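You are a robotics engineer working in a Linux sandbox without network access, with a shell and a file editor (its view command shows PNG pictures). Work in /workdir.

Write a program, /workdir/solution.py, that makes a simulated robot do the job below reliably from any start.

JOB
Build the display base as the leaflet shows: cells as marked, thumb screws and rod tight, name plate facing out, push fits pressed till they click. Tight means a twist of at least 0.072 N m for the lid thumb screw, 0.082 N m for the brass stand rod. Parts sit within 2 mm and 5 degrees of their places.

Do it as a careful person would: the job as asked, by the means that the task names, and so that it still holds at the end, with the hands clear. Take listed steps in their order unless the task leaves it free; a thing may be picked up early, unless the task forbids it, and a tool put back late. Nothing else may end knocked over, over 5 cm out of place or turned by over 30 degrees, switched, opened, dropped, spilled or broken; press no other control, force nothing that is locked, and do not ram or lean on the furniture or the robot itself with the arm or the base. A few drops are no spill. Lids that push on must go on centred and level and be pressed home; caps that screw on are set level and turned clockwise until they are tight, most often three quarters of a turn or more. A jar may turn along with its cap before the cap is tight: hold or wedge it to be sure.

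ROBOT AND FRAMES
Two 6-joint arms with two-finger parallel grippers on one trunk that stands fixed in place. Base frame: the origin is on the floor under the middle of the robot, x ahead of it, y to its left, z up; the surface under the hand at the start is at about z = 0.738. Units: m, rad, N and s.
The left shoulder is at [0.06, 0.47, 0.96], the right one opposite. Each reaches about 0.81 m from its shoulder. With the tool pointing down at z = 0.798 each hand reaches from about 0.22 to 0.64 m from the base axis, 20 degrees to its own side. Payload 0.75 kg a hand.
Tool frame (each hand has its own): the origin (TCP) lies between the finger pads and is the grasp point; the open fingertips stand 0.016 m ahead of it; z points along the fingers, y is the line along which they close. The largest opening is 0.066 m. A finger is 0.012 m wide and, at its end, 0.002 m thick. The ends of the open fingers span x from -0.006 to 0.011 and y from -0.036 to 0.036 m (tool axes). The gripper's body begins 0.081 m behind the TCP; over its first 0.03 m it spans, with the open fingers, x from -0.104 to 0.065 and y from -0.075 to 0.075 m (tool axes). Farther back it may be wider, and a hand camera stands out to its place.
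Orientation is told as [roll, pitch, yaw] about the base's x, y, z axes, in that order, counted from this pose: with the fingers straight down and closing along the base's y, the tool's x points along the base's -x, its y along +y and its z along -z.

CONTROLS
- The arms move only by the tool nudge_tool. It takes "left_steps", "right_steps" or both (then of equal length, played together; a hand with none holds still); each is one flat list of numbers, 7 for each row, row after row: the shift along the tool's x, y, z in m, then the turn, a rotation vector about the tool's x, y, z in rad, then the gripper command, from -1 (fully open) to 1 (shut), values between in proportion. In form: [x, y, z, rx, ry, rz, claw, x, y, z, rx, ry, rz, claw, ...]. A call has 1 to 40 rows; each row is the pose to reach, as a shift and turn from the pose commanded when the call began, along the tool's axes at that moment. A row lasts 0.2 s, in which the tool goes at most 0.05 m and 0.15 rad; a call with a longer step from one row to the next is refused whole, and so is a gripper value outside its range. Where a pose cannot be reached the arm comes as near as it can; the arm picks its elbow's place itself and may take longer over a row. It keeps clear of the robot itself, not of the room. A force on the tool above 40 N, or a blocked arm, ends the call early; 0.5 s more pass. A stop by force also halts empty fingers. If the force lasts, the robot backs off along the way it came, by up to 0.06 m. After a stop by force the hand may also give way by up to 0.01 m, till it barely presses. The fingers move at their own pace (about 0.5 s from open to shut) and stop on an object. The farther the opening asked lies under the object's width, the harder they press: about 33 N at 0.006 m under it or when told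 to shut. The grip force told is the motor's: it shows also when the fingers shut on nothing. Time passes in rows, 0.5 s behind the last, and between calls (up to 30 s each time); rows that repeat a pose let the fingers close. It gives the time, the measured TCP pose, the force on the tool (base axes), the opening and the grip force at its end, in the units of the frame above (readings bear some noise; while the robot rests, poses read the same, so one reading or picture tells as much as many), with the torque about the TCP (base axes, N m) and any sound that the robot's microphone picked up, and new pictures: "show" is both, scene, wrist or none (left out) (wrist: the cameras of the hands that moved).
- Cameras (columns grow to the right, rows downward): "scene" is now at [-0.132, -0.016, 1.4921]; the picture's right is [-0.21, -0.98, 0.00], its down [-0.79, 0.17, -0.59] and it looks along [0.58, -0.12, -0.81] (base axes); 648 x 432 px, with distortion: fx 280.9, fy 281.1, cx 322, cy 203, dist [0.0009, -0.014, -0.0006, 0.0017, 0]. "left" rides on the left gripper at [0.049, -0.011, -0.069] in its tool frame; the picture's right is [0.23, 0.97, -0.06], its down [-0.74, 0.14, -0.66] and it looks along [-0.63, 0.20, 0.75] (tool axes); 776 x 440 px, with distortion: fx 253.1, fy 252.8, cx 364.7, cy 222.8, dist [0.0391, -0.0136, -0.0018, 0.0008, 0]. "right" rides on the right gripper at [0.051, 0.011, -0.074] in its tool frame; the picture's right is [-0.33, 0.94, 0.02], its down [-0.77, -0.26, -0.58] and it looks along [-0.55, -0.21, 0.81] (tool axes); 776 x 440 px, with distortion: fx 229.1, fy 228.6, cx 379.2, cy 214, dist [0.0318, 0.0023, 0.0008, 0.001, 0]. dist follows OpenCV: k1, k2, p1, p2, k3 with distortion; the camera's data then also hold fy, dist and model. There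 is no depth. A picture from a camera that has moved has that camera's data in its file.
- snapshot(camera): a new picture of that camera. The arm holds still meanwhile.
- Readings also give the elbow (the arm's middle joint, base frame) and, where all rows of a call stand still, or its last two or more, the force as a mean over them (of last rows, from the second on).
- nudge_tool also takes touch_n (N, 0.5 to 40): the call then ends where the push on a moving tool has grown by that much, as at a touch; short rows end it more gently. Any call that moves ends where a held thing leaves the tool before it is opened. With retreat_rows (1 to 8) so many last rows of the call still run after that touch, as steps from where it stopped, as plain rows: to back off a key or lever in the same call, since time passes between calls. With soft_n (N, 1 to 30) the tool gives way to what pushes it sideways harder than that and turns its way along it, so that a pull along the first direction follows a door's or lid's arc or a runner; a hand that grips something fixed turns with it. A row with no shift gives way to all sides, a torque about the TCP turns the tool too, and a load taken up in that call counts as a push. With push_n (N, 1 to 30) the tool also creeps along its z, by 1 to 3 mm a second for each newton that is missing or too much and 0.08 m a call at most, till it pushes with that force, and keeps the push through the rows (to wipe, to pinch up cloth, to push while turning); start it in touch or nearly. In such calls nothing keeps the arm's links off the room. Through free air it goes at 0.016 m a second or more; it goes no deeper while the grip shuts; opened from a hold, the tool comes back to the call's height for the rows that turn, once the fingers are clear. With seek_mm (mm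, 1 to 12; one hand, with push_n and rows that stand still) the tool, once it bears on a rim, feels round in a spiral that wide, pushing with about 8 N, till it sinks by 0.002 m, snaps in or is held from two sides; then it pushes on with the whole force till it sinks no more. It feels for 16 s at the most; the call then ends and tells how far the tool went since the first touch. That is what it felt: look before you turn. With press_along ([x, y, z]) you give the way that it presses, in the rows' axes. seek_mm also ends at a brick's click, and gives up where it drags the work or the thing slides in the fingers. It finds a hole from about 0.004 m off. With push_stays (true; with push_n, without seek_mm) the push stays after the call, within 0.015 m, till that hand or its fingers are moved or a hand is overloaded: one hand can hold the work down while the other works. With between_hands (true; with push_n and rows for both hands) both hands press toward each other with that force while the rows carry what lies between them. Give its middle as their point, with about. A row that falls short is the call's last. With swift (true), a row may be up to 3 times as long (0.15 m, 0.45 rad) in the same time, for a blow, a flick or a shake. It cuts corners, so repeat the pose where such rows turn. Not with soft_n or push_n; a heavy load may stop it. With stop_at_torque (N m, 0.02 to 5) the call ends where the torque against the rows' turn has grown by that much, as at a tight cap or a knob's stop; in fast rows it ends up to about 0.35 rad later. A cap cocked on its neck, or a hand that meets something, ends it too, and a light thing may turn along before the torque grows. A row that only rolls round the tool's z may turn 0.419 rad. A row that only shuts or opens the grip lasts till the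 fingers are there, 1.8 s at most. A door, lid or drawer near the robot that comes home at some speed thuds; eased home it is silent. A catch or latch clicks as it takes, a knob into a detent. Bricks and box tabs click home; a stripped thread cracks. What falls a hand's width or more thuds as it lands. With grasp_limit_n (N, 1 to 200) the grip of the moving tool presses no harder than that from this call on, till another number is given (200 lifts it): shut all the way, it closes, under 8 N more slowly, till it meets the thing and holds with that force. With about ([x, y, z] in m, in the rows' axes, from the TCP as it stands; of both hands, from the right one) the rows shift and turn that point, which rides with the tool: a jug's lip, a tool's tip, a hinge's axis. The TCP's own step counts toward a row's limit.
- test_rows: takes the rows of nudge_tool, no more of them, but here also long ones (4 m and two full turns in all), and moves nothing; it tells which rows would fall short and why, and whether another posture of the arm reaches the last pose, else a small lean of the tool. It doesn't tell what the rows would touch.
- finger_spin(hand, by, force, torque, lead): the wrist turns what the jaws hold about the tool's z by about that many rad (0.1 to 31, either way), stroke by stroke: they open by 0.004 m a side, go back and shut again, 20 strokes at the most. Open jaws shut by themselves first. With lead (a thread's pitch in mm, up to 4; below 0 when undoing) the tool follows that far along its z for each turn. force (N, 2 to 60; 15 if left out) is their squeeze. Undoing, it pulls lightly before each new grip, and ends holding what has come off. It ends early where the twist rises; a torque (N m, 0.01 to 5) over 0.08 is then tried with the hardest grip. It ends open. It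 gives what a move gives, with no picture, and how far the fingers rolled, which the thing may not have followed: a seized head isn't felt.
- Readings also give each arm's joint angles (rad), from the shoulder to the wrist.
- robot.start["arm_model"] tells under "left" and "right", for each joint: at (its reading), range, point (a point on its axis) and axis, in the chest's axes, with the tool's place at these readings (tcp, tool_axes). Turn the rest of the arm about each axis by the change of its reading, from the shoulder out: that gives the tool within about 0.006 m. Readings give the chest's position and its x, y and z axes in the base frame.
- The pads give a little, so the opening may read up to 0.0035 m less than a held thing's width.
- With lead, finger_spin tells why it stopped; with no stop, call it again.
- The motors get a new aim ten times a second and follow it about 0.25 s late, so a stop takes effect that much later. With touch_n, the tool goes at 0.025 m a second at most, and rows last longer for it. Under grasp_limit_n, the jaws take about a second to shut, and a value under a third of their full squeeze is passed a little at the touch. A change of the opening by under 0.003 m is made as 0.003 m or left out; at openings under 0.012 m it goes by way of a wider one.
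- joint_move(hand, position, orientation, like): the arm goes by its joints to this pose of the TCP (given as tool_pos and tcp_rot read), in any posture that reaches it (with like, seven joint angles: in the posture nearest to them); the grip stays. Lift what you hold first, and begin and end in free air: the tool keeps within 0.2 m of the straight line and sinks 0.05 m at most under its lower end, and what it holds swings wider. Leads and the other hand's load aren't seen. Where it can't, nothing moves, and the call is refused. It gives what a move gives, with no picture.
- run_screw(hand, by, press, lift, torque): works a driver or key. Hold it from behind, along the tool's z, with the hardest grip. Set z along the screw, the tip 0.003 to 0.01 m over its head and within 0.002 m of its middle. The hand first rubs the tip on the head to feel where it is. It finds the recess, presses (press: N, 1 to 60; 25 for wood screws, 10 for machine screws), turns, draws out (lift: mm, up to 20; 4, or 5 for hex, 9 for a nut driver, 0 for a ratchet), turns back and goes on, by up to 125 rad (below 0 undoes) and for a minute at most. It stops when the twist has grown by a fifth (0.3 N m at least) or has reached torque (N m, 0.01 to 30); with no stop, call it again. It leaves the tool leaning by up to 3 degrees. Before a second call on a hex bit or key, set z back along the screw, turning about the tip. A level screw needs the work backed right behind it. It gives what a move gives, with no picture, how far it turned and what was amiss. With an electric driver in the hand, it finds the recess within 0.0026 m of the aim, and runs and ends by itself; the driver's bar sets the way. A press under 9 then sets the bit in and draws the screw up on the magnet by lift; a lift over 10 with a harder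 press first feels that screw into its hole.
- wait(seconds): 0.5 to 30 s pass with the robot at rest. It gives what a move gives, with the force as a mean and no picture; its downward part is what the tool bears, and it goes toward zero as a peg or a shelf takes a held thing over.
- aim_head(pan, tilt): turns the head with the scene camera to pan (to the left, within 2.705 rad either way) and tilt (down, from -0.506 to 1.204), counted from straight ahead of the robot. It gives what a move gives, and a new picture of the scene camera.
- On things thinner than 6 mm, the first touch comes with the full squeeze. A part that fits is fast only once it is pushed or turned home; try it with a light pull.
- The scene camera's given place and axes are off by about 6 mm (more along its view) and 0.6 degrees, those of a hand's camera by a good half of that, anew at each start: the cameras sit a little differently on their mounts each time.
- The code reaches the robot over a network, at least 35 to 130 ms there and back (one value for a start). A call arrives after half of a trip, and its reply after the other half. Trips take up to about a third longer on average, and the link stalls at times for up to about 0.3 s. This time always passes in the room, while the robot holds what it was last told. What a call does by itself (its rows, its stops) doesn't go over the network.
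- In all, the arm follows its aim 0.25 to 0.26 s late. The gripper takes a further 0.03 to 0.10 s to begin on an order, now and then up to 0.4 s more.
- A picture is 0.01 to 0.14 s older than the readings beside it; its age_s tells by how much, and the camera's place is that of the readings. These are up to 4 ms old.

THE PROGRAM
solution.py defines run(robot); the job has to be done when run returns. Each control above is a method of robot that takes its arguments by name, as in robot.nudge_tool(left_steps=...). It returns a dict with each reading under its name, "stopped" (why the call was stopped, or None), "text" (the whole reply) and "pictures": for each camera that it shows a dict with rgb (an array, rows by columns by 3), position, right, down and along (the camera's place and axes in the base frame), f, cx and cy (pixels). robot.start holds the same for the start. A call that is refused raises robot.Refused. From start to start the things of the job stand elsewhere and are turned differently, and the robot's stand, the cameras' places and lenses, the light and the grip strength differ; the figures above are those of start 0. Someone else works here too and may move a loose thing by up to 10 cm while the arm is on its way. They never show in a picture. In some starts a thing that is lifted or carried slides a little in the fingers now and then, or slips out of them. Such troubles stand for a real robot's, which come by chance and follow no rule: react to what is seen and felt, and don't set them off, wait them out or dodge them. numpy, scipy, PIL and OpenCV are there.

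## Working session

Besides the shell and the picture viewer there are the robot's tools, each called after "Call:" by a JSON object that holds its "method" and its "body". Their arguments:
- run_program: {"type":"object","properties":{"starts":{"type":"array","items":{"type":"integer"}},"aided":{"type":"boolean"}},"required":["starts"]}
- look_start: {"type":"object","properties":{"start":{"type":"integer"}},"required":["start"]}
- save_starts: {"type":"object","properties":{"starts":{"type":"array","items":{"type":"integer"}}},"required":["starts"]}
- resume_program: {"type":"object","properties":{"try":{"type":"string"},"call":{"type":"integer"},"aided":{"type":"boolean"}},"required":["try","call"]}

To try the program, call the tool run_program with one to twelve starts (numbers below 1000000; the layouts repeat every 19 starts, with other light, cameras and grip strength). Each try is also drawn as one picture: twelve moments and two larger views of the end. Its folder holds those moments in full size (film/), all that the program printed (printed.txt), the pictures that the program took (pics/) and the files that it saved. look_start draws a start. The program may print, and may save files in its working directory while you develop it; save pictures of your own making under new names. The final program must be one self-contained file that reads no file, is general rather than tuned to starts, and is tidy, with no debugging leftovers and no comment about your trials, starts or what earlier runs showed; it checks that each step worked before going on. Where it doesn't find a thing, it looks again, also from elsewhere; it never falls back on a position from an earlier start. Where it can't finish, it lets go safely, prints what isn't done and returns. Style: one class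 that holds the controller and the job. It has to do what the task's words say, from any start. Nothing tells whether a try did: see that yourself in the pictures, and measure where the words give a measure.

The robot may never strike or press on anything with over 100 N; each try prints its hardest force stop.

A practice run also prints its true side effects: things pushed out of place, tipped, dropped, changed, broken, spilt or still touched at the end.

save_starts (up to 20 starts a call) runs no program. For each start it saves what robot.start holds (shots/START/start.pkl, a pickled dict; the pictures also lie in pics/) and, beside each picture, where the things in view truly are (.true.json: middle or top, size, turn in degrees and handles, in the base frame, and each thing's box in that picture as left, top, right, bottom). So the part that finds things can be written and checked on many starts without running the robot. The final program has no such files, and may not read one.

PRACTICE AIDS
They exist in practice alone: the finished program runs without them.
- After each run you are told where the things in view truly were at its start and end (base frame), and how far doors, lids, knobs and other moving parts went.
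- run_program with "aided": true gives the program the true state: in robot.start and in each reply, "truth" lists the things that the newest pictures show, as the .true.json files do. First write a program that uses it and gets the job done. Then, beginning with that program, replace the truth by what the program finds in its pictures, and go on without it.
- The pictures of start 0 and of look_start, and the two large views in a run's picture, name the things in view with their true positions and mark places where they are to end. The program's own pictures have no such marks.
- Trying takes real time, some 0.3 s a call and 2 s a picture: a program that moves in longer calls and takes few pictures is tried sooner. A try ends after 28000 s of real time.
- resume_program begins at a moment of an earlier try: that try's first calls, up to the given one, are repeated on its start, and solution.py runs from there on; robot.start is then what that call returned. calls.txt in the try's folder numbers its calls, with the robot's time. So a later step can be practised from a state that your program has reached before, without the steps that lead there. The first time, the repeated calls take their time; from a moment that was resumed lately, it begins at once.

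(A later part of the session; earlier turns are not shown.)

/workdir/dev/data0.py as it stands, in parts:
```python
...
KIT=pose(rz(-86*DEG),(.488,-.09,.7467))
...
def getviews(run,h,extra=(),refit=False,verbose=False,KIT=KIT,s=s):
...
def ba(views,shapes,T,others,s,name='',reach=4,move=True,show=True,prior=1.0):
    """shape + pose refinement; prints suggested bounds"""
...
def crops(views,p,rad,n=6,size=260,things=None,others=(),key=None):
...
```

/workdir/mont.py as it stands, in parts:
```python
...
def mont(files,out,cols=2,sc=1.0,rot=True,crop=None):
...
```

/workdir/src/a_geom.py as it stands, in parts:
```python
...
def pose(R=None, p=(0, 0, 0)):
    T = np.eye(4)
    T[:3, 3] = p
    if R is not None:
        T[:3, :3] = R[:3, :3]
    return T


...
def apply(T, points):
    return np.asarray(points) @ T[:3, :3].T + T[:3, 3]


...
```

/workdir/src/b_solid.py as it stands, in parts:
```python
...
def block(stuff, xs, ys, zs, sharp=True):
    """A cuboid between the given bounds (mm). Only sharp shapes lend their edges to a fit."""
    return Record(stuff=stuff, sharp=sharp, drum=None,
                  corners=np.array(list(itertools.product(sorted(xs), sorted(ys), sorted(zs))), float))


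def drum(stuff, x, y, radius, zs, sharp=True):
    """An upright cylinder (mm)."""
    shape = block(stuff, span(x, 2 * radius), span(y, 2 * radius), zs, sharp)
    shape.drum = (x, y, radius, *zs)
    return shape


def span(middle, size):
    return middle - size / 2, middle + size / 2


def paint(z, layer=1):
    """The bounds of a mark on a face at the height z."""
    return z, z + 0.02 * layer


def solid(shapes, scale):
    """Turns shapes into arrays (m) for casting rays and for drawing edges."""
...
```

View /workdir/tmp/a.png

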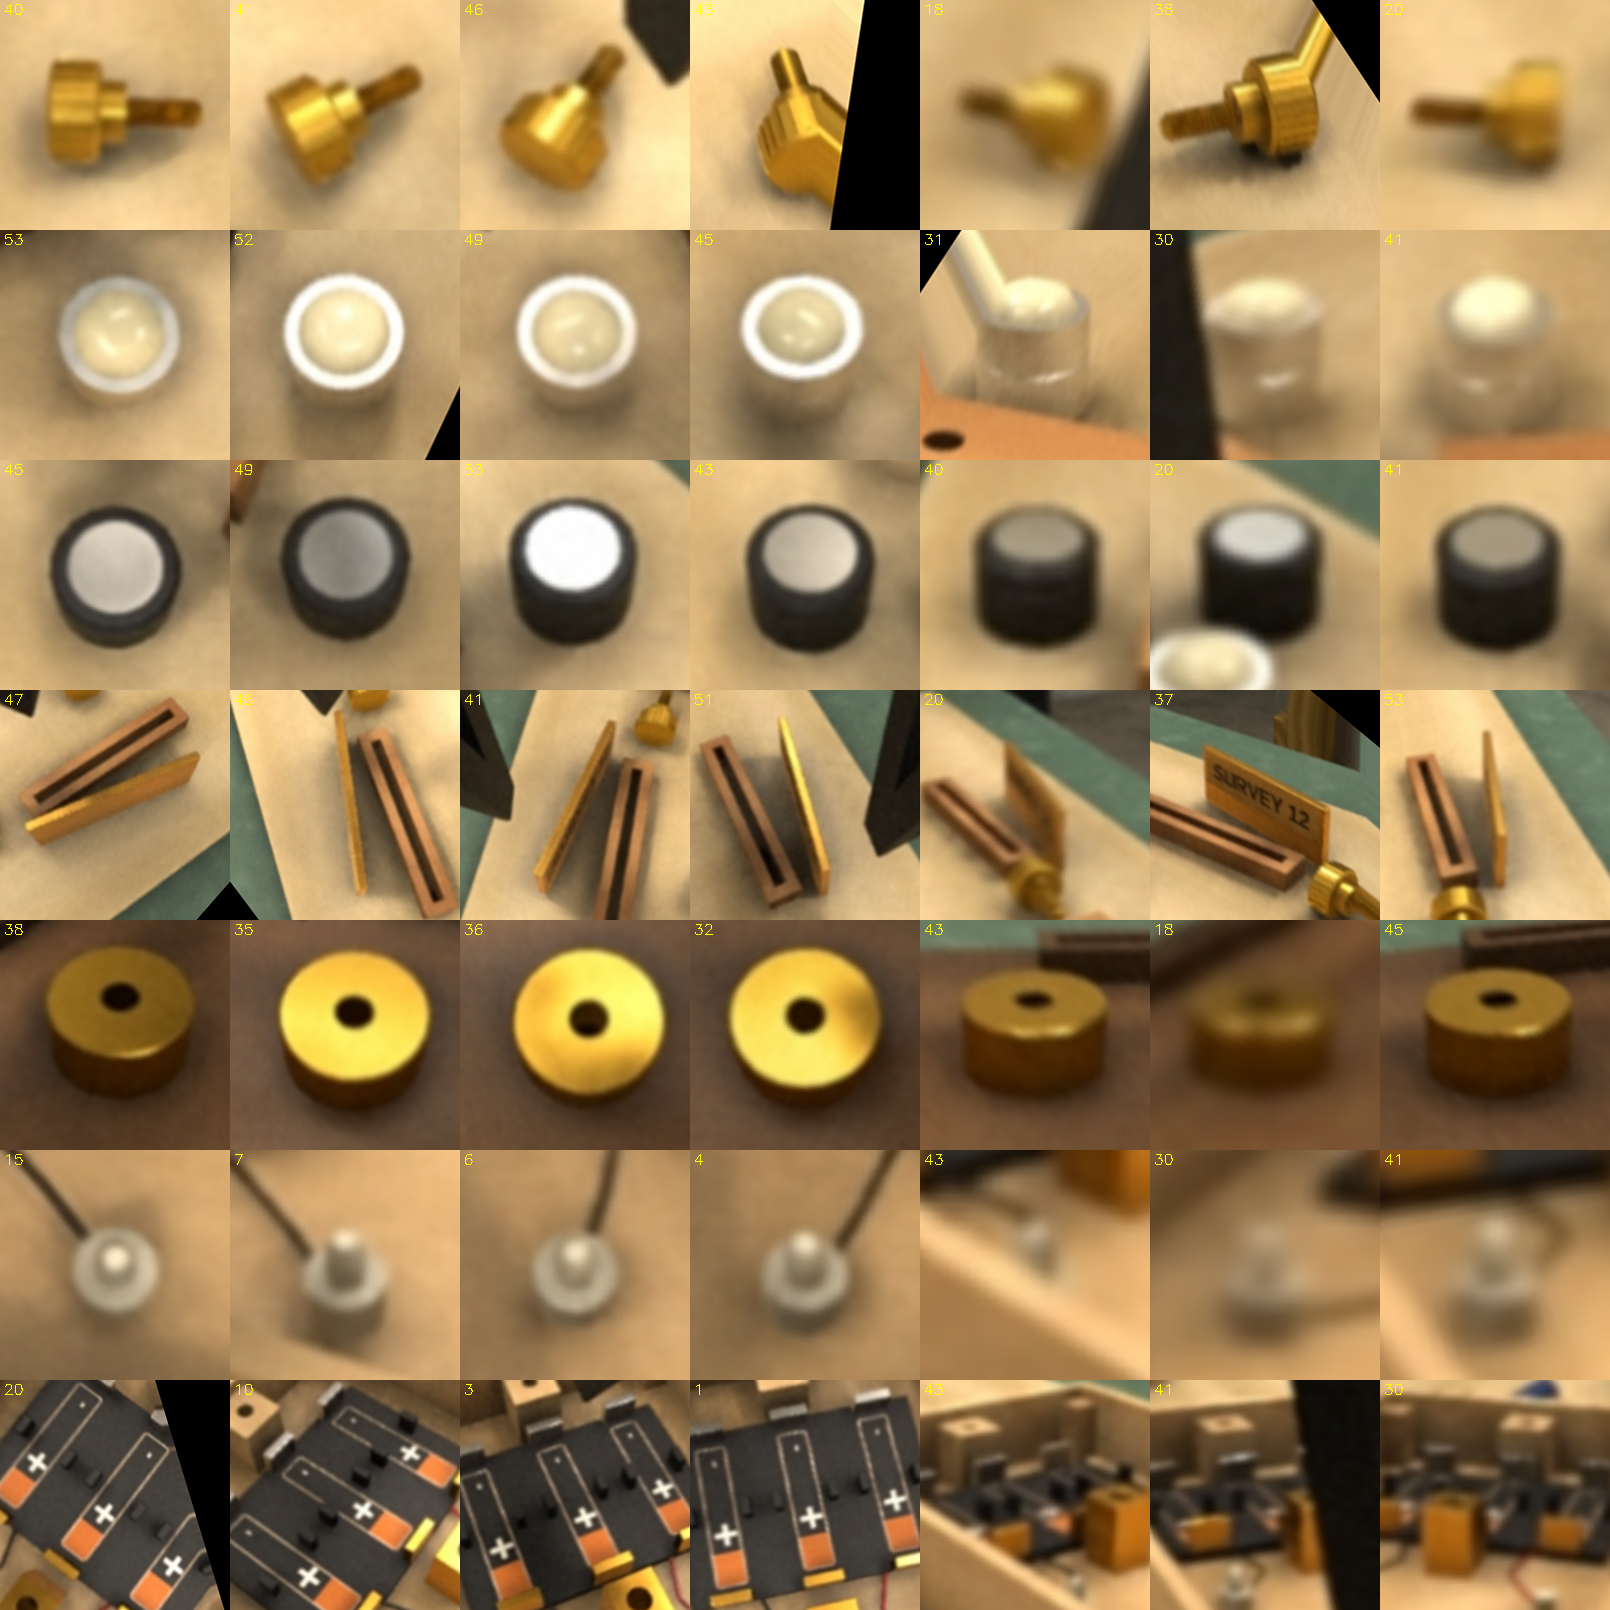

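```bash
cd /workdir; cat > src/c_models.py <<'E'
# ---------------------------------------------------------------- the kit, in mm before its scale
# The kit's frame: origin under the box's middle, x to the right, y away from the robot, z up.

BAYS = (-28, 0, 28)
TABLE_LEVEL = -9
RACK_HOLES = ((150, -106.3), (150, -58.1))
ROD_STAND = (-345.1, 48.8)


def finger_shapes(side):
    """One finger in the tool's axes, with the inner edge of its tip at y = 0."""
    cuts = [(16, -4.7, 4.7, 0, 2), (-40, -26.5, 17, 5.6, 22), (-53, -31, 26, 7, 27), (-85, -26, 20, 10, 27)]
    shapes = []
    for front, back in zip(cuts, cuts[1:]):
        shape = block("finger", (0, 1), (0, 1), (0, 1), sharp=not shapes)
        shape.corners = np.array([(cut[1 + i], side * cut[3 + j], cut[0])
                                  for i in (0, 1) for j in (0, 1) for cut in (back, front)], float)
        shapes.append(shape)
    return shapes


def box_shapes():
    shapes = [block("pine", (-95, 95), (-60, 60), (0, 8), sharp=False),
              block("brass", (-7, 7), (-7, 7), (8, 29)), drum("black", 0, 0, 3, paint(29)),
              block("holder", (-71, -13), (-42, 42), (8, 12))]
    for k in (-1, 1):
        shapes += [block("pine", (-95, 95), (55 * k, 60 * k), (0, 34)),
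                   block("pine", (90 * k, 95 * k), (-55, 55), (0, 34)),
                   block("pine", (74 * k, 90 * k), (-8, 8), (8, 29)), drum("black", 82 * k, 0, 2.45, paint(29)),
                   block("pine", (80 * k, 90 * k), (45, 55), (8, 29)),
                   block("pine", (80 * k, 90 * k), (-55, -45), (8, 29)),
                   drum("white", 41 - 19 * k, 32 * k, 3, (8, 14)),
                   drum("grey", 41 + 19 * k, 32 * k, 4.5, (8, 14)),
                   drum("grey", 41 + 19 * k, 32 * k, 2, (14, 20), sharp=False)]
    for y in BAYS:
        shapes += [block("unknown", (-16.2, -13.2), span(y, 12), (12, 20.7)),
                   block("unknown", (-70.8, -67.8), span(y, 12), (12, 20.7)),
                   block("holder", (-45, -39), span(y - 8.7, 2.4), (12, 17), sharp=False),
                   block("holder", (-45, -39), span(y + 8.7, 2.4), (12, 17), sharp=False)]
    return shapes


def mat_shapes():
    shapes = [block("mat", (-400, 400), (-170, 130), (TABLE_LEVEL, 0)),
              block("table", (-600, 600), (-220, 400), (-60, TABLE_LEVEL), sharp=False),
              block("beech", (138, 162), (-120.3, -44.1), (0, 14)),
              block("beech", (209, 281), (-126, -114), (0, 8.3)), block("black", (213.4, 276.6), (-122, -118), paint(8.3)),
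              block("beech", span(ROD_STAND[0], 30), span(ROD_STAND[1], 30), (0, 26.7))]
    shapes += [drum("black", x, y, 2.65, paint(14)) for x, y in RACK_HOLES]
    shapes += [block("beech", (-210, -181.3), span(y + k * 7.2, 3.8), (0, 2.4)) for y in (-23.3, -69.2, -115) for k in (-1, 1)]
    shapes += [block("beech", (-320.4, -280.6), span(y, 6), (0, 8)) for y in (-102, -48.3)]
    return shapes


PART_SHAPES = {
    "cell": [drum("blue", 0, 0, 7, (-25, 10)), drum("copper", 0, 0, 7, (10, 24)),
             drum("steel", 0, 0, 2.5, (24, 25), sharp=False)],
    "board": [block("green", (-26, 26), (-38, 38), (0, 1.7)),
              drum("unknown", -19, -32, 2.3, paint(1.7)), drum("unknown", 19, 32, 2.1, paint(1.7)),
              block("steel", (-3.5, 13.5), (-24.5, -7.5), (1.7, 11.5)), drum("steel", 5, -16, 2.7, (11.5, 32)),
              block("black", (-15, 9), (12, 24), (1.7, 4)), block("brass", (-10, 5), (16.5, 19.5), (4, 8.5)),
              block("black", (14.5, 22.5), (-2, 8), (1.7, 3)), drum("black", -17, -11, 3, (1.7, 7))],
    "flasher": [block("red", (-13, 13), (-7, 7), (0, 9)), block("black", (-5, 5), (-3.5, 3.5), (9, 10))],
    "lid": [block("walnut", (-89.6, 89.6), (-54.6, 54.6), (0, 5)),
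            drum("brass", 0, 0, 12.9, (5, 17.9)), drum("black", 0, 0, 3.1, paint(17.9)),
            drum("black", -52, 32, 3.6, (5, 13)), drum("black", 52, 32, 3.6, (5, 13)),
            drum("unknown", -82, 0, 2.5, paint(5)), drum("unknown", 82, 0, 2.5, paint(5)),
            drum("unknown", 46, -16, 4, paint(5)),
            block("walnut", (-72, -2), (-45, -35), (5, 13)), block("black", (-68.4, -5.6), (-41.8, -38.2), paint(13))],
    "screw": [drum("brass", 0, 0, 2, (0, 12)), drum("brass", 0, 0, 4.5, (12, 16)), drum("brass", 0, 0, 8, (16, 24))],
    "lamp": [drum("chrome", 0, 0, 9, (0, 16.5)), drum("white", 0, 0, 7, paint(16.5)),
             drum("white", 0, 0, 4.5, (16.5, 19.5), sharp=False)],
    "cap": [drum("black", 0, 0, 10, (0, 14)), drum("grey", 0, 0, 7.5, (14, 15))],
    "plate": [block("brass", (-31, 31), (-1.5, 1.5), (0, 24))],
    "rod": [drum("brass", 0, 0, 2.5, (0, 25)), drum("brass", 0, 0, 6, (25, 124)), drum("brass", 0, 0, 3.5, (124, 134))],
    "mount": [drum("grey", 0, 0, 11, (0, 17)), drum("grey", 0, 0, 16, (17, 20)), drum("brass", 0, 0, 3, (20, 27))],
}


E
cat > tmp/t2.py <<'E'
import sys; sys.path.insert(0,'/workdir/dev')
from data0 import *
S=PART_SHAPES
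LID=pose(rz(95*DEG),(.566,-.283,.7467));B=pose(rz(6*DEG),(.3946,.2089,.7545))
R=getviews('004_start0','right',refit=True)[:56];L=getviews('006_start0','left',refit=True)[:26]
box=(solid(box_shapes(),s),KIT);mat=(solid(mat_shapes(),s),KIT);o=[box,mat]
for k in range(2):
    LID=ba(R,S['lid'],LID,o,s,'lid',3,'flat',False);B=ba(L[8:20],S['board'],B,o,s,'board',4,'flat',False)
    ex=[(solid(S['lid'],s),LID),(solid(S['board'],s),B)];del R,L
    R=getviews('004_start0','right',ex,refit=True)[:56];L=getviews('006_start0','left',ex,refit=True)[:26]
ba(R,S['lid'],LID,o,s,'lid',3,'flat');ba(L[8:20],S['board'],B,o,s,'board',4,'flat')
def lying(yaw,c,h): 
    Rm=rz(yaw*DEG)@ry(np.pi/2);return pose(Rm,np.array(c)-Rm[:,2]*h*s*MM)
ims=[]
for n,V,T,r,mv in [('board',L[8:20],B,.04,'flat'),('flasher',L[8:20],pose(rz(-106*DEG),(.3195,.2205,.7467)),.02,'flat'),('cell',L[:20],lying(-112,(.490,.169,.7535),0),.03,'flat'),
   ('screw',R[30:54],lying(165,(.426,-.347,.7545),12),.018,'flat'),('lamp',R[40:54],pose(None,(.389,-.205,.7467)),.018,'flat'),('cap',R[40:54],pose(None,(.36,-.229,.7467)),.018,'flat'),
   ('plate',R[30:54],pose(rz(82*DEG),(.368,-.329,.7467)),.04,'flat'),('rod',L,pose(None,(.5155,.249,.7487)),.07,True),('mount',L,pose(None,(.583,.249,.7467)),.022,'flat')]:
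    T=ba(V,S[n],T,o,s,n,5,mv,n!='board');m=solid(S[n],s)
    ims+=crops(V,apply(T,(m.corners.max((0,1))+m.corners.min((0,1)))/2),r,2,300,[(m,T)],o)
mont(ims,'tmp/a.png',6,1,False)
E
export OMP_NUM_THREADS=1 OPENBLAS_NUM_THREADS=1; python3 tmp/t2.py
```

```text
lid
   block walnut -89.65 89.62 -54.50 54.58 0.12 4.98
   block walnut -72.09 -2.21 -44.89 -35.25 4.82 12.48
   block black -68.4? -5.5? -41.83 -38.17 - 13.20
   drum  brass 0.03 0.01 12.83 9.98 17.76
   drum  black 0.04 0.04 3.16 - 18.19
   drum  black -52.03 32.07 3.62 4.90 12.83
   drum  black 52.02 32.04 3.64 4.9? 12.87
   drum  unknown -82.19 -0.1? 2.49 - 5.1?
   drum  unknown 82.09 -0.03 2.57 - 5.15
   drum  unknown 46.04 -16.02 4.29 - 5.08
board
   block green -25.91 25.91 -37.91 37.91 -0.5? 1.96
   block steel -3.90 13.84 -24.75 -7.24 2.0? 11.9?
   block black -14.9? 9.0? 11.89 24.01 1.8? 3.3?
   block brass -9.8? 4.2? 16.93 18.83 - 8.9?
   block black 14.1? 22.1? -2.0? 8.0? - 3.4?
   drum  unknown -18.9? -31.95 2.38 - 2.0?
   drum  unknown 19.0? 31.9? 2.03 - 1.3?
   drum  steel 5.2? -16.02 2.12 - 31.8?
   drum  black -16.8? -10.06 2.83 2.0? 8.6?
flasher
   block red -12.94 12.97 -7.06 6.99 0.5? 9.8?
   block black -6.07 5.83 -2.92 3.04 - 10.6?
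cell
   drum  blue 0.08 -0.10 6.88 -24.51 9.80
   drum  copper -0.2? -0.0? 6.98 9.78 23.75
screw
   drum  brass -0.06 -0.05 2.32 0.90 11.3?
   drum  brass -0.3? -0.14 4.60 11.80 16.4?
   drum  brass 0.02 0.06 7.78 16.34 23.82
lamp
   drum  chrome -0.01 -0.06 9.06 - 17.09
   drum  white -0.09 0.04 6.88 - 17.3?
cap
   drum  black 0.02 0.01 10.00 1.0? 13.85
   drum  grey -0.02 -0.03 7.10 - 15.33
plate
   block brass -30.76 30.85 -1.35 1.48 1.4? 23.98
rod
   drum  brass - - - - -
   drum  brass 0.07 0.03 5.84 24.6? 124.7?
   drum  brass -0.6? -0.33 3.66 124.5? 133.49
mount
   drum  grey - -0.2? 10.3? - -
   drum  grey 0.73 0.52 16.20 18.6? 18.84
   drum  brass 0.8? 0.78 2.88 19.0? 25.9?
```

View /workdir/tmp/a.png

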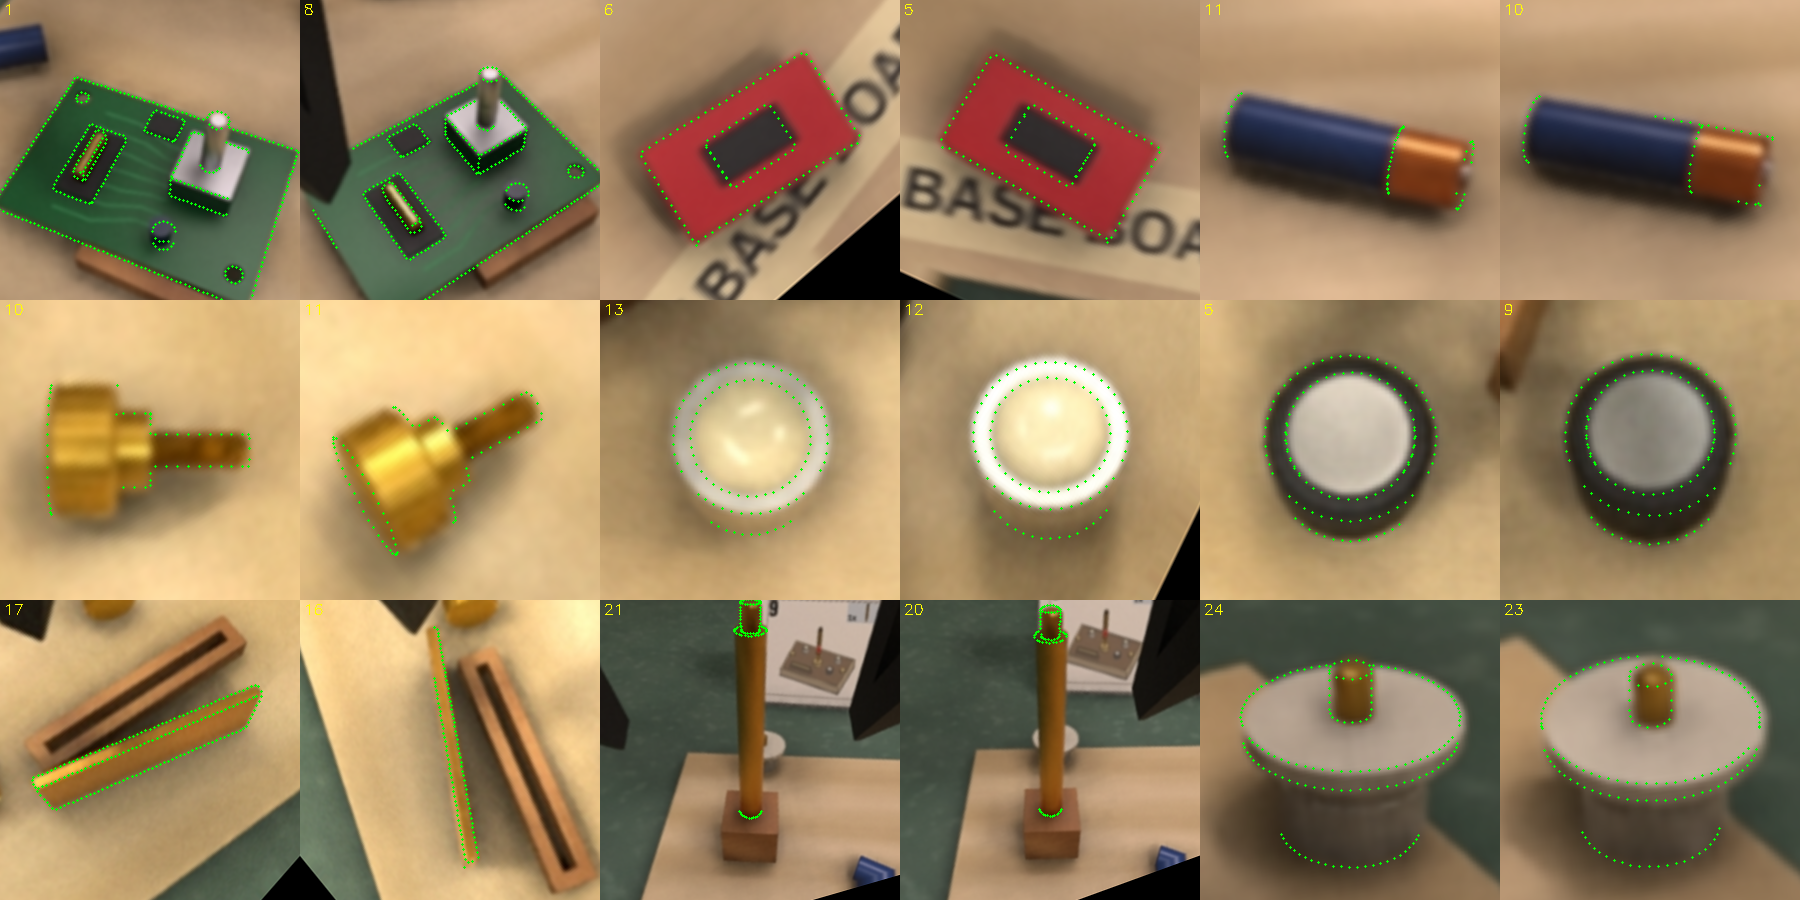

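```bash
cd /workdir && ls && ls src dev runs && wc -l src/* dev/* && cat src/a_geom.py src/b_solid.py
```

```text
dev
mont.py
pics
runs
shots
solution.py
src
start0
tmp
dev:
__pycache__
core.py
data0.py
dv.py
explore.py
kin.py

runs:
002_start0
003_start0
004_start0
004_start13
005_start0
006_start0

src:
a_geom.py
b_solid.py
c_models.py
d_vision.py
    138 src/a_geom.py
    129 src/b_solid.py
     79 src/c_models.py
    169 src/d_vision.py
      0 dev/__pycache__
     61 dev/core.py
     91 dev/data0.py
     22 dev/dv.py
     40 dev/explore.py
     36 dev/kin.py
    765 totalwc: dev/__pycache__: Is a directory
```

```bash
cd /workdir && cat src/c_models.py src/d_vision.py
```

```text
# ---------------------------------------------------------------- the kit, in mm before its scale
# The kit's frame: origin under the box's middle, x to the right, y away from the robot, z up.

BAYS = (-28, 0, 28)
TABLE_LEVEL = -9
RACK_HOLES = ((150, -106.3), (150, -58.1))
ROD_STAND = (-345.1, 48.8)


def finger_shapes(side):
    """One finger in the tool's axes, with the inner edge of its tip at y = 0."""
    cuts = [(16, -4.7, 4.7, 0, 2), (-40, -26.5, 17, 5.6, 22), (-53, -31, 26, 7, 27), (-85, -26, 20, 10, 27)]
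    shapes = []
    for front, back in zip(cuts, cuts[1:]):
        shape = block("finger", (0, 1), (0, 1), (0, 1), sharp=not shapes)
        shape.corners = np.array([(cut[1 + i], side * cut[3 + j], cut[0])
                                  for i in (0, 1) for j in (0, 1) for cut in (back, front)], float)
        shapes.append(shape)
    return shapes


def box_shapes():
    shapes = [block("pine", (-95, 95), (-60, 60), (0, 8), sharp=False),
              block("brass", (-7, 7), (-7, 7), (8, 29)), drum("black", 0, 0, 3, paint(29)),
              block("holder", (-71, -13), (-42, 42), (8, 12))]
    for k in (-1, 1):
        shapes += [block("pine", (-95, 95), (55 * k, 60 * k), (0, 34)),
                   block("pine", (90 * k, 95 * k), (-55, 55), (0, 34)),
                   block("pine", (74 * k, 90 * k), (-8, 8), (8, 29)), drum("black", 82 * k, 0, 2.45, paint(29)),
                   block("pine", (80 * k, 90 * k), (45, 55), (8, 29)),
                   block("pine", (80 * k, 90 * k), (-55, -45), (8, 29)),
                   drum("white", 41 - 19 * k, 32 * k, 3, (8, 14)),
                   drum("grey", 41 + 19 * k, 32 * k, 4.5, (8, 14)),
                   drum("grey", 41 + 19 * k, 32 * k, 2, (14, 20), sharp=False)]
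    for y in BAYS:
        shapes += [block("unknown", (-16.2, -13.2), span(y, 12), (12, 20.7)),
                   block("unknown", (-70.8, -67.8), span(y, 12), (12, 20.7)),
                   block("holder", (-45, -39), span(y - 8.7, 2.4), (12, 17), sharp=False),
                   block("holder", (-45, -39), span(y + 8.7, 2.4), (12, 17), sharp=False)]
    return shapes


def mat_shapes():
    shapes = [block("mat", (-400, 400), (-170, 130), (TABLE_LEVEL, 0)),
              block("table", (-600, 600), (-220, 400), (-60, TABLE_LEVEL), sharp=False),
              block("beech", (138, 162), (-120.3, -44.1), (0, 14)),
              block("beech", (209, 281), (-126, -114), (0, 8.3)), block("black", (213.4, 276.6), (-122, -118), paint(8.3)),
              block("beech", span(ROD_STAND[0], 30), span(ROD_STAND[1], 30), (0, 26.7))]
    shapes += [drum("black", x, y, 2.65, paint(14)) for x, y in RACK_HOLES]
    shapes += [block("beech", (-210, -181.3), span(y + k * 7.2, 3.8), (0, 2.4)) for y in (-23.3, -69.2, -115) for k in (-1, 1)]
    shapes += [block("beech", (-320.4, -280.6), span(y, 6), (0, 8)) for y in (-102, -48.3)]
    return shapes


PART_SHAPES = {
    "cell": [drum("blue", 0, 0, 7, (-25, 10)), drum("copper", 0, 0, 7, (10, 24)),
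             drum("steel", 0, 0, 2.5, (24, 25), sharp=False)],
    "board": [block("green", (-26, 26), (-38, 38), (0, 1.7)),
              drum("unknown", -19, -32, 2.3, paint(1.7)), drum("unknown", 19, 32, 2.1, paint(1.7)),
              block("steel", (-3.5, 13.5), (-24.5, -7.5), (1.7, 11.5)), drum("steel", 5, -16, 2.7, (11.5, 32)),
              block("black", (-15, 9), (12, 24), (1.7, 4)), block("brass", (-10, 5), (16.5, 19.5), (4, 8.5)),
              block("black", (14.5, 22.5), (-2, 8), (1.7, 3)), drum("black", -17, -11, 3, (1.7, 7))],
    "flasher": [block("red", (-13, 13), (-7, 7), (0, 9)), block("black", (-5, 5), (-3.5, 3.5), (9, 10))],
    "lid": [block("walnut", (-89.6, 89.6), (-54.6, 54.6), (0, 5)),
            drum("brass", 0, 0, 12.9, (5, 17.9)), drum("black", 0, 0, 3.1, paint(17.9)),
            drum("black", -52, 32, 3.6, (5, 13)), drum("black", 52, 32, 3.6, (5, 13)),
            drum("unknown", -82, 0, 2.5, paint(5)), drum("unknown", 82, 0, 2.5, paint(5)),
            drum("unknown", 46, -16, 4, paint(5)),
            block("walnut", (-72, -2), (-45, -35), (5, 13)), block("black", (-68.4, -5.6), (-41.8, -38.2), paint(13))],
    "screw": [drum("brass", 0, 0, 2, (0, 12)), drum("brass", 0, 0, 4.5, (12, 16)), drum("brass", 0, 0, 8, (16, 24))],
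    "lamp": [drum("chrome", 0, 0, 9, (0, 16.5)), drum("white", 0, 0, 7, paint(16.5)),
             drum("white", 0, 0, 4.5, (16.5, 19.5), sharp=False)],
    "cap": [drum("black", 0, 0, 10, (0, 14)), drum("grey", 0, 0, 7.5, (14, 15))],
    "plate": [block("brass", (-31, 31), (-1.5, 1.5), (0, 24))],
    "rod": [drum("brass", 0, 0, 2.5, (0, 25)), drum("brass", 0, 0, 6, (25, 124)), drum("brass", 0, 0, 3.5, (124, 134))],
    "mount": [drum("grey", 0, 0, 11, (0, 17)), drum("grey", 0, 0, 16, (17, 20)), drum("brass", 0, 0, 3, (20, 27))],
}


# ---------------------------------------------------------------- fitting models to pictures

def make_view(picture):
    """A picture freed of its distortion, with its lens and the camera's pose as read."""
    K = np.array([[picture["f"], 0, picture["cx"]], [0, picture.get("fy", picture["f"]), picture["cy"]], [0, 0, 1]])
    rgb = np.asarray(picture["rgb"], np.float32)
    rows, columns = rgb.shape[:2]
    u, v = cv2.initUndistortRectifyMap(K, np.array(picture.get("dist", np.zeros(5)), float), None, K,
                                       (columns, rows), cv2.CV_32FC1)
    valid = (u > 2) & (u < columns - 3) & (v > 2) & (v < rows - 3)
    valid[[0, 1, -2, -1]] = valid[:, [0, 1, -2, -1]] = False
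    axes = Rotation.from_matrix(np.c_[picture["right"], picture["down"], picture["along"]]).as_matrix()
    rgb = cv2.GaussianBlur(cv2.remap(rgb, u, v, cv2.INTER_LINEAR, borderMode=cv2.BORDER_REPLICATE), (0, 0), 0.6)
    return Record(rgb=rgb, log=np.log(rgb + 12), valid=valid, f=np.diag(K)[:2], centre=K[:2, 2],
                  pose=pose(axes, picture["position"]))


def project(view, points):
    seen = apply(inv(view.pose), points)
    return seen[..., :2] / np.maximum(seen[..., 2:], 1e-4) * view.f + view.centre


def rays_through(view, pixels):
    flat = (np.asarray(pixels, float) - view.centre) / view.f
    return unit(np.concatenate([flat, np.ones_like(flat[..., :1])], -1)) @ view.pose[:3, :3].T


def at_pixels(image, pixels):
    rows, columns = image.shape[:2]
    index = (np.clip(pixels[..., 1] + 0.5, 0, rows - 1).astype(np.int32) * columns
             + np.clip(pixels[..., 0] + 0.5, 0, columns - 1).astype(np.int32))
    return image.reshape(rows * columns, *image.shape[2:]).take(index, axis=0)


def between_pixels(image, pixels):
    return cv2.remap(image, pixels.astype(np.float32), None, cv2.INTER_LINEAR, borderMode=cv2.BORDER_REPLICATE)


def subset(record, chosen):
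    return Record(**{name: value[chosen] for name, value in vars(record).items()})


def visible_edges(view, things, others=(), spacing=5.0):
    """Points on those edges of the things that the camera should see, with the change of colour across each."""
    eye, pixel = view.pose[:3, 3], 1 / view.f[0]
    parts = []
    for number, (model, T) in enumerate(things):
        points, tangents, shapes = outline(model, apply(inv(T), eye), spacing * pixel)
        parts.append((apply(T, points), tangents @ T[:3, :3].T, shapes, np.full(len(shapes), number)))
    e = Record(**dict(zip(("point", "tangent", "shape", "thing"), map(np.concatenate, zip(*parts)))))
    e.pixel = project(view, e.point)
    e = subset(e, at_pixels(view.valid, e.pixel))
    ray, far = unit(e.point - eye), norm(e.point - eye)
    side = unit(np.cross(e.tangent, ray))
    along = unit(project(view, e.point + 1e-5 * e.tangent) - e.pixel)
    e.normal = along[:, ::-1] * (1, -1)
    gain = ((project(view, e.point + side * (far * pixel)[:, None]) - e.pixel) * e.normal).sum(1)
    offsets = np.array([-1.8, -0.25, 0.25, 1.8])[:, None, None] * side * (pixel / (gain + 1e-9))[:, None]
    hits = cast([*things, *others], eye, unit(ray + offsets).reshape(-1, 3))
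    depth, stuff, face, thing = (a.reshape(4, -1) for a in hits)
    slack = 0.3 * MM + 1.5 * far * pixel
    own = (abs(depth[1:3] - far) < slack) & (thing[1:3] == e.thing)
    differs = (stuff[1] != stuff[2]) | (face[1] != face[2]) | (abs(depth[1] - depth[2]) > 3 * MM + 2 * slack)
    shown = own.any(0) & (depth[1:3].min(0) > far - slack) & (depth.min(0) > far - 8 * slack) & differs
    e.alone = (stuff[0] == stuff[1]) & (stuff[2] == stuff[3]) & (face[0] == face[1]) & (face[2] == face[3])
    e.stuff = stuff[1:3].T
    change = TINTS[stuff[2]] - TINTS[stuff[1]]
    known = TINTS[stuff[1:3]].any(-1).all(0) & (norm(change) > 0.7)
    e.change = unit(change) * known[:, None]
    masked = (stuff[1] == stuff[2]) & (stuff[0] != stuff[3])
    thin = (stuff[1] != stuff[2]) & (stuff[0] == stuff[3])
    return subset(e, shown & ~masked & ~thin)


def edge_strength(difference, change):
    """How much (0 to 1) steps in log colour look like the edges expected; change is zero where any step will do."""
    signed = np.einsum("...k,...k->...", difference, change)
    square = np.where(change.any(-1), np.maximum(signed, 0) ** 2 * 0.25,
                      np.einsum("...k,...k->...", difference, difference))
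    return square / (square + np.float32(0.012))


def pixel_flow(view, points, pivot):
    """How the pixels of points move with a shift and a turn about pivot: n by 2 by 6."""
    seen = apply(inv(view.pose), points)
    axes = view.pose[:3, :3].T
    shift = (axes[:2] - (seen[:, :2] / seen[:, 2:])[..., None] * axes[2]) * (view.f / seen[:, 2:])[..., None]
    return np.concatenate([shift, np.cross((points - pivot)[:, None], shift)], -1)


def rough_step(view, edges, flow):
    """Searches the whole range of doubt (flow: pixels for each standard deviation) for the best overlay."""
    random = np.random.default_rng(0)
    chosen = random.permutation(len(flow))[:160]
    e, flow = subset(edges, chosen), flow[chosen]
    across = np.einsum("nk,nkp->np", e.normal, flow)
    power, axes = np.linalg.eigh(across.T @ across / len(across))
    pixels = np.sqrt(np.maximum(power, 1e-9))
    change = e.change.astype(np.float32)
    guesses = random.normal(size=(1200, len(power))) * 1.2
    guesses[0] = 0
    for width, keep in ((max(3.0, pixels.max() / 2.5), 40), (max(2.5, pixels.max() / 4), 25), (2.0, 12), (1.5, 1)):
        spots = (e.pixel + (guesses @ flow.reshape(-1, len(power)).T).reshape(len(guesses), -1, 2)).astype(np.float32)
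        arm = (width * e.normal).astype(np.float32)
        steps = (at_pixels(view.log, spots + arm) - at_pixels(view.log, spots - arm)) * np.float32(width ** -0.7)
        score = edge_strength(steps, change).mean(1) - 0.003 * (guesses ** 2).sum(1)
        best = guesses[np.argsort(-score)[:keep]]
        jitter = (random.normal(size=(500, len(power))) * np.minimum(0.5 * width / pixels, 0.7)) @ axes.T
        guesses = np.r_[best, best[random.integers(keep, size=500)] + jitter * random.uniform(0.2, 1, (500, 1))]
    return best[0]


def edge_candidates(view, edges, reach):
    """The three best edges within reach (pixels) across each edge point: their offsets and strengths."""
    ticks = np.arange(-reach - 2, reach + 3)
    line = edges.pixel[:, None] + ticks[:, None] * edges.normal[:, None]
    along = (edges.normal[:, ::-1] * (1, -1))[:, None]
    profile = sum(between_pixels(view.rgb, line + k * along) for k in (-1.3, 0, 1.3)) / 3 + 12
    slope = norm(profile[:, 2:] - profile[:, :-2])
    strength = edge_strength(np.log(profile[:, 3:-1] / profile[:, 1:-3]), edges.change[:, None])
    before, here, after = slope[:, :-2], slope[:, 1:-1], slope[:, 2:]
    strength *= (here >= before) & (here > after) & (here > 4)
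    offset = ticks[2:-2] + np.clip(0.5 * (after - before) / np.maximum(2 * here - before - after, 1e-6), -0.5, 0.5)
    best = np.argsort(-strength, axis=1)[:, :3]
    return np.take_along_axis(offset, best, 1), np.take_along_axis(strength, best, 1)


def fit(view, things, others, pivot, doubt, spacing=5.0, search=True):
    """Finds the common move of the things that lays their edges on the picture's.

    The columns of doubt are the moves (shift, turn about pivot) of one standard deviation each.
    Gives the move as a pose, the share of edges met, their number and the covariance left.
    """
    size = doubt.shape[1]
    state, weight = np.zeros(size), np.eye(size)
    result = Record(move=np.eye(4), share=0.0, count=0, covariance=doubt @ doubt.T, surprise=0.0)
    for reach, blurs in ((0, ()), (6, (3.0, 2.2, 1.6, 1.2)), (3, (1.2, 0.9, 0.7, 0.7)))[0 if search else 1:]:
        edges = visible_edges(view, [(model, result.move @ T) for model, T in things], others,
                              spacing if reach else 1.5 * spacing)
        if len(edges.pixel) < 8:
            result.share = 0.0
            return result
        flow = pixel_flow(view, edges.point, apply(result.move, pivot)) @ doubt
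        if not reach:
            state = rough_step(view, edges, flow)
        else:
            across = np.einsum("nk,nkp->np", edges.normal, flow)
            offsets, strengths = edge_candidates(view, edges, reach)
            offsets += (across @ state)[:, None]
            for blur in blurs:
                misses = offsets - (across @ state)[:, None]
                belief = strengths * np.exp(-0.5 * (misses / blur) ** 2)
                belief *= (np.where(edges.alone, 1, 0.3) / (belief.sum(1) + 0.25) / (1.5 * blur) ** 2)[:, None]
                weight = (across.T * belief.sum(1)) @ across + np.eye(size)
                state = state + np.linalg.solve(weight, across.T @ (belief * misses).sum(1) - state)
            met = ((abs(offsets - (across @ state)[:, None]) < 1.2) * np.minimum(2.5 * strengths, 1)).max(1)
            result.share, result.count, result.edges, result.met = met.mean(), len(met), edges, met
        result.move = stepped(pose(p=pivot), doubt @ state) @ pose(p=-pivot)
    result.covariance, result.surprise = doubt @ np.linalg.inv(weight) @ doubt.T, float(norm(state))
    return result


def spread(shift, angle, axes=np.eye(3)):
    """Doubt of so many mm along and degrees about the given axes."""
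    doubt = np.zeros((6, 6))
    doubt[:3, :3], doubt[3:, 3:] = axes[:3, :3] * np.multiply(shift, MM), axes[:3, :3] * np.multiply(angle, DEG)
    return doubt
```

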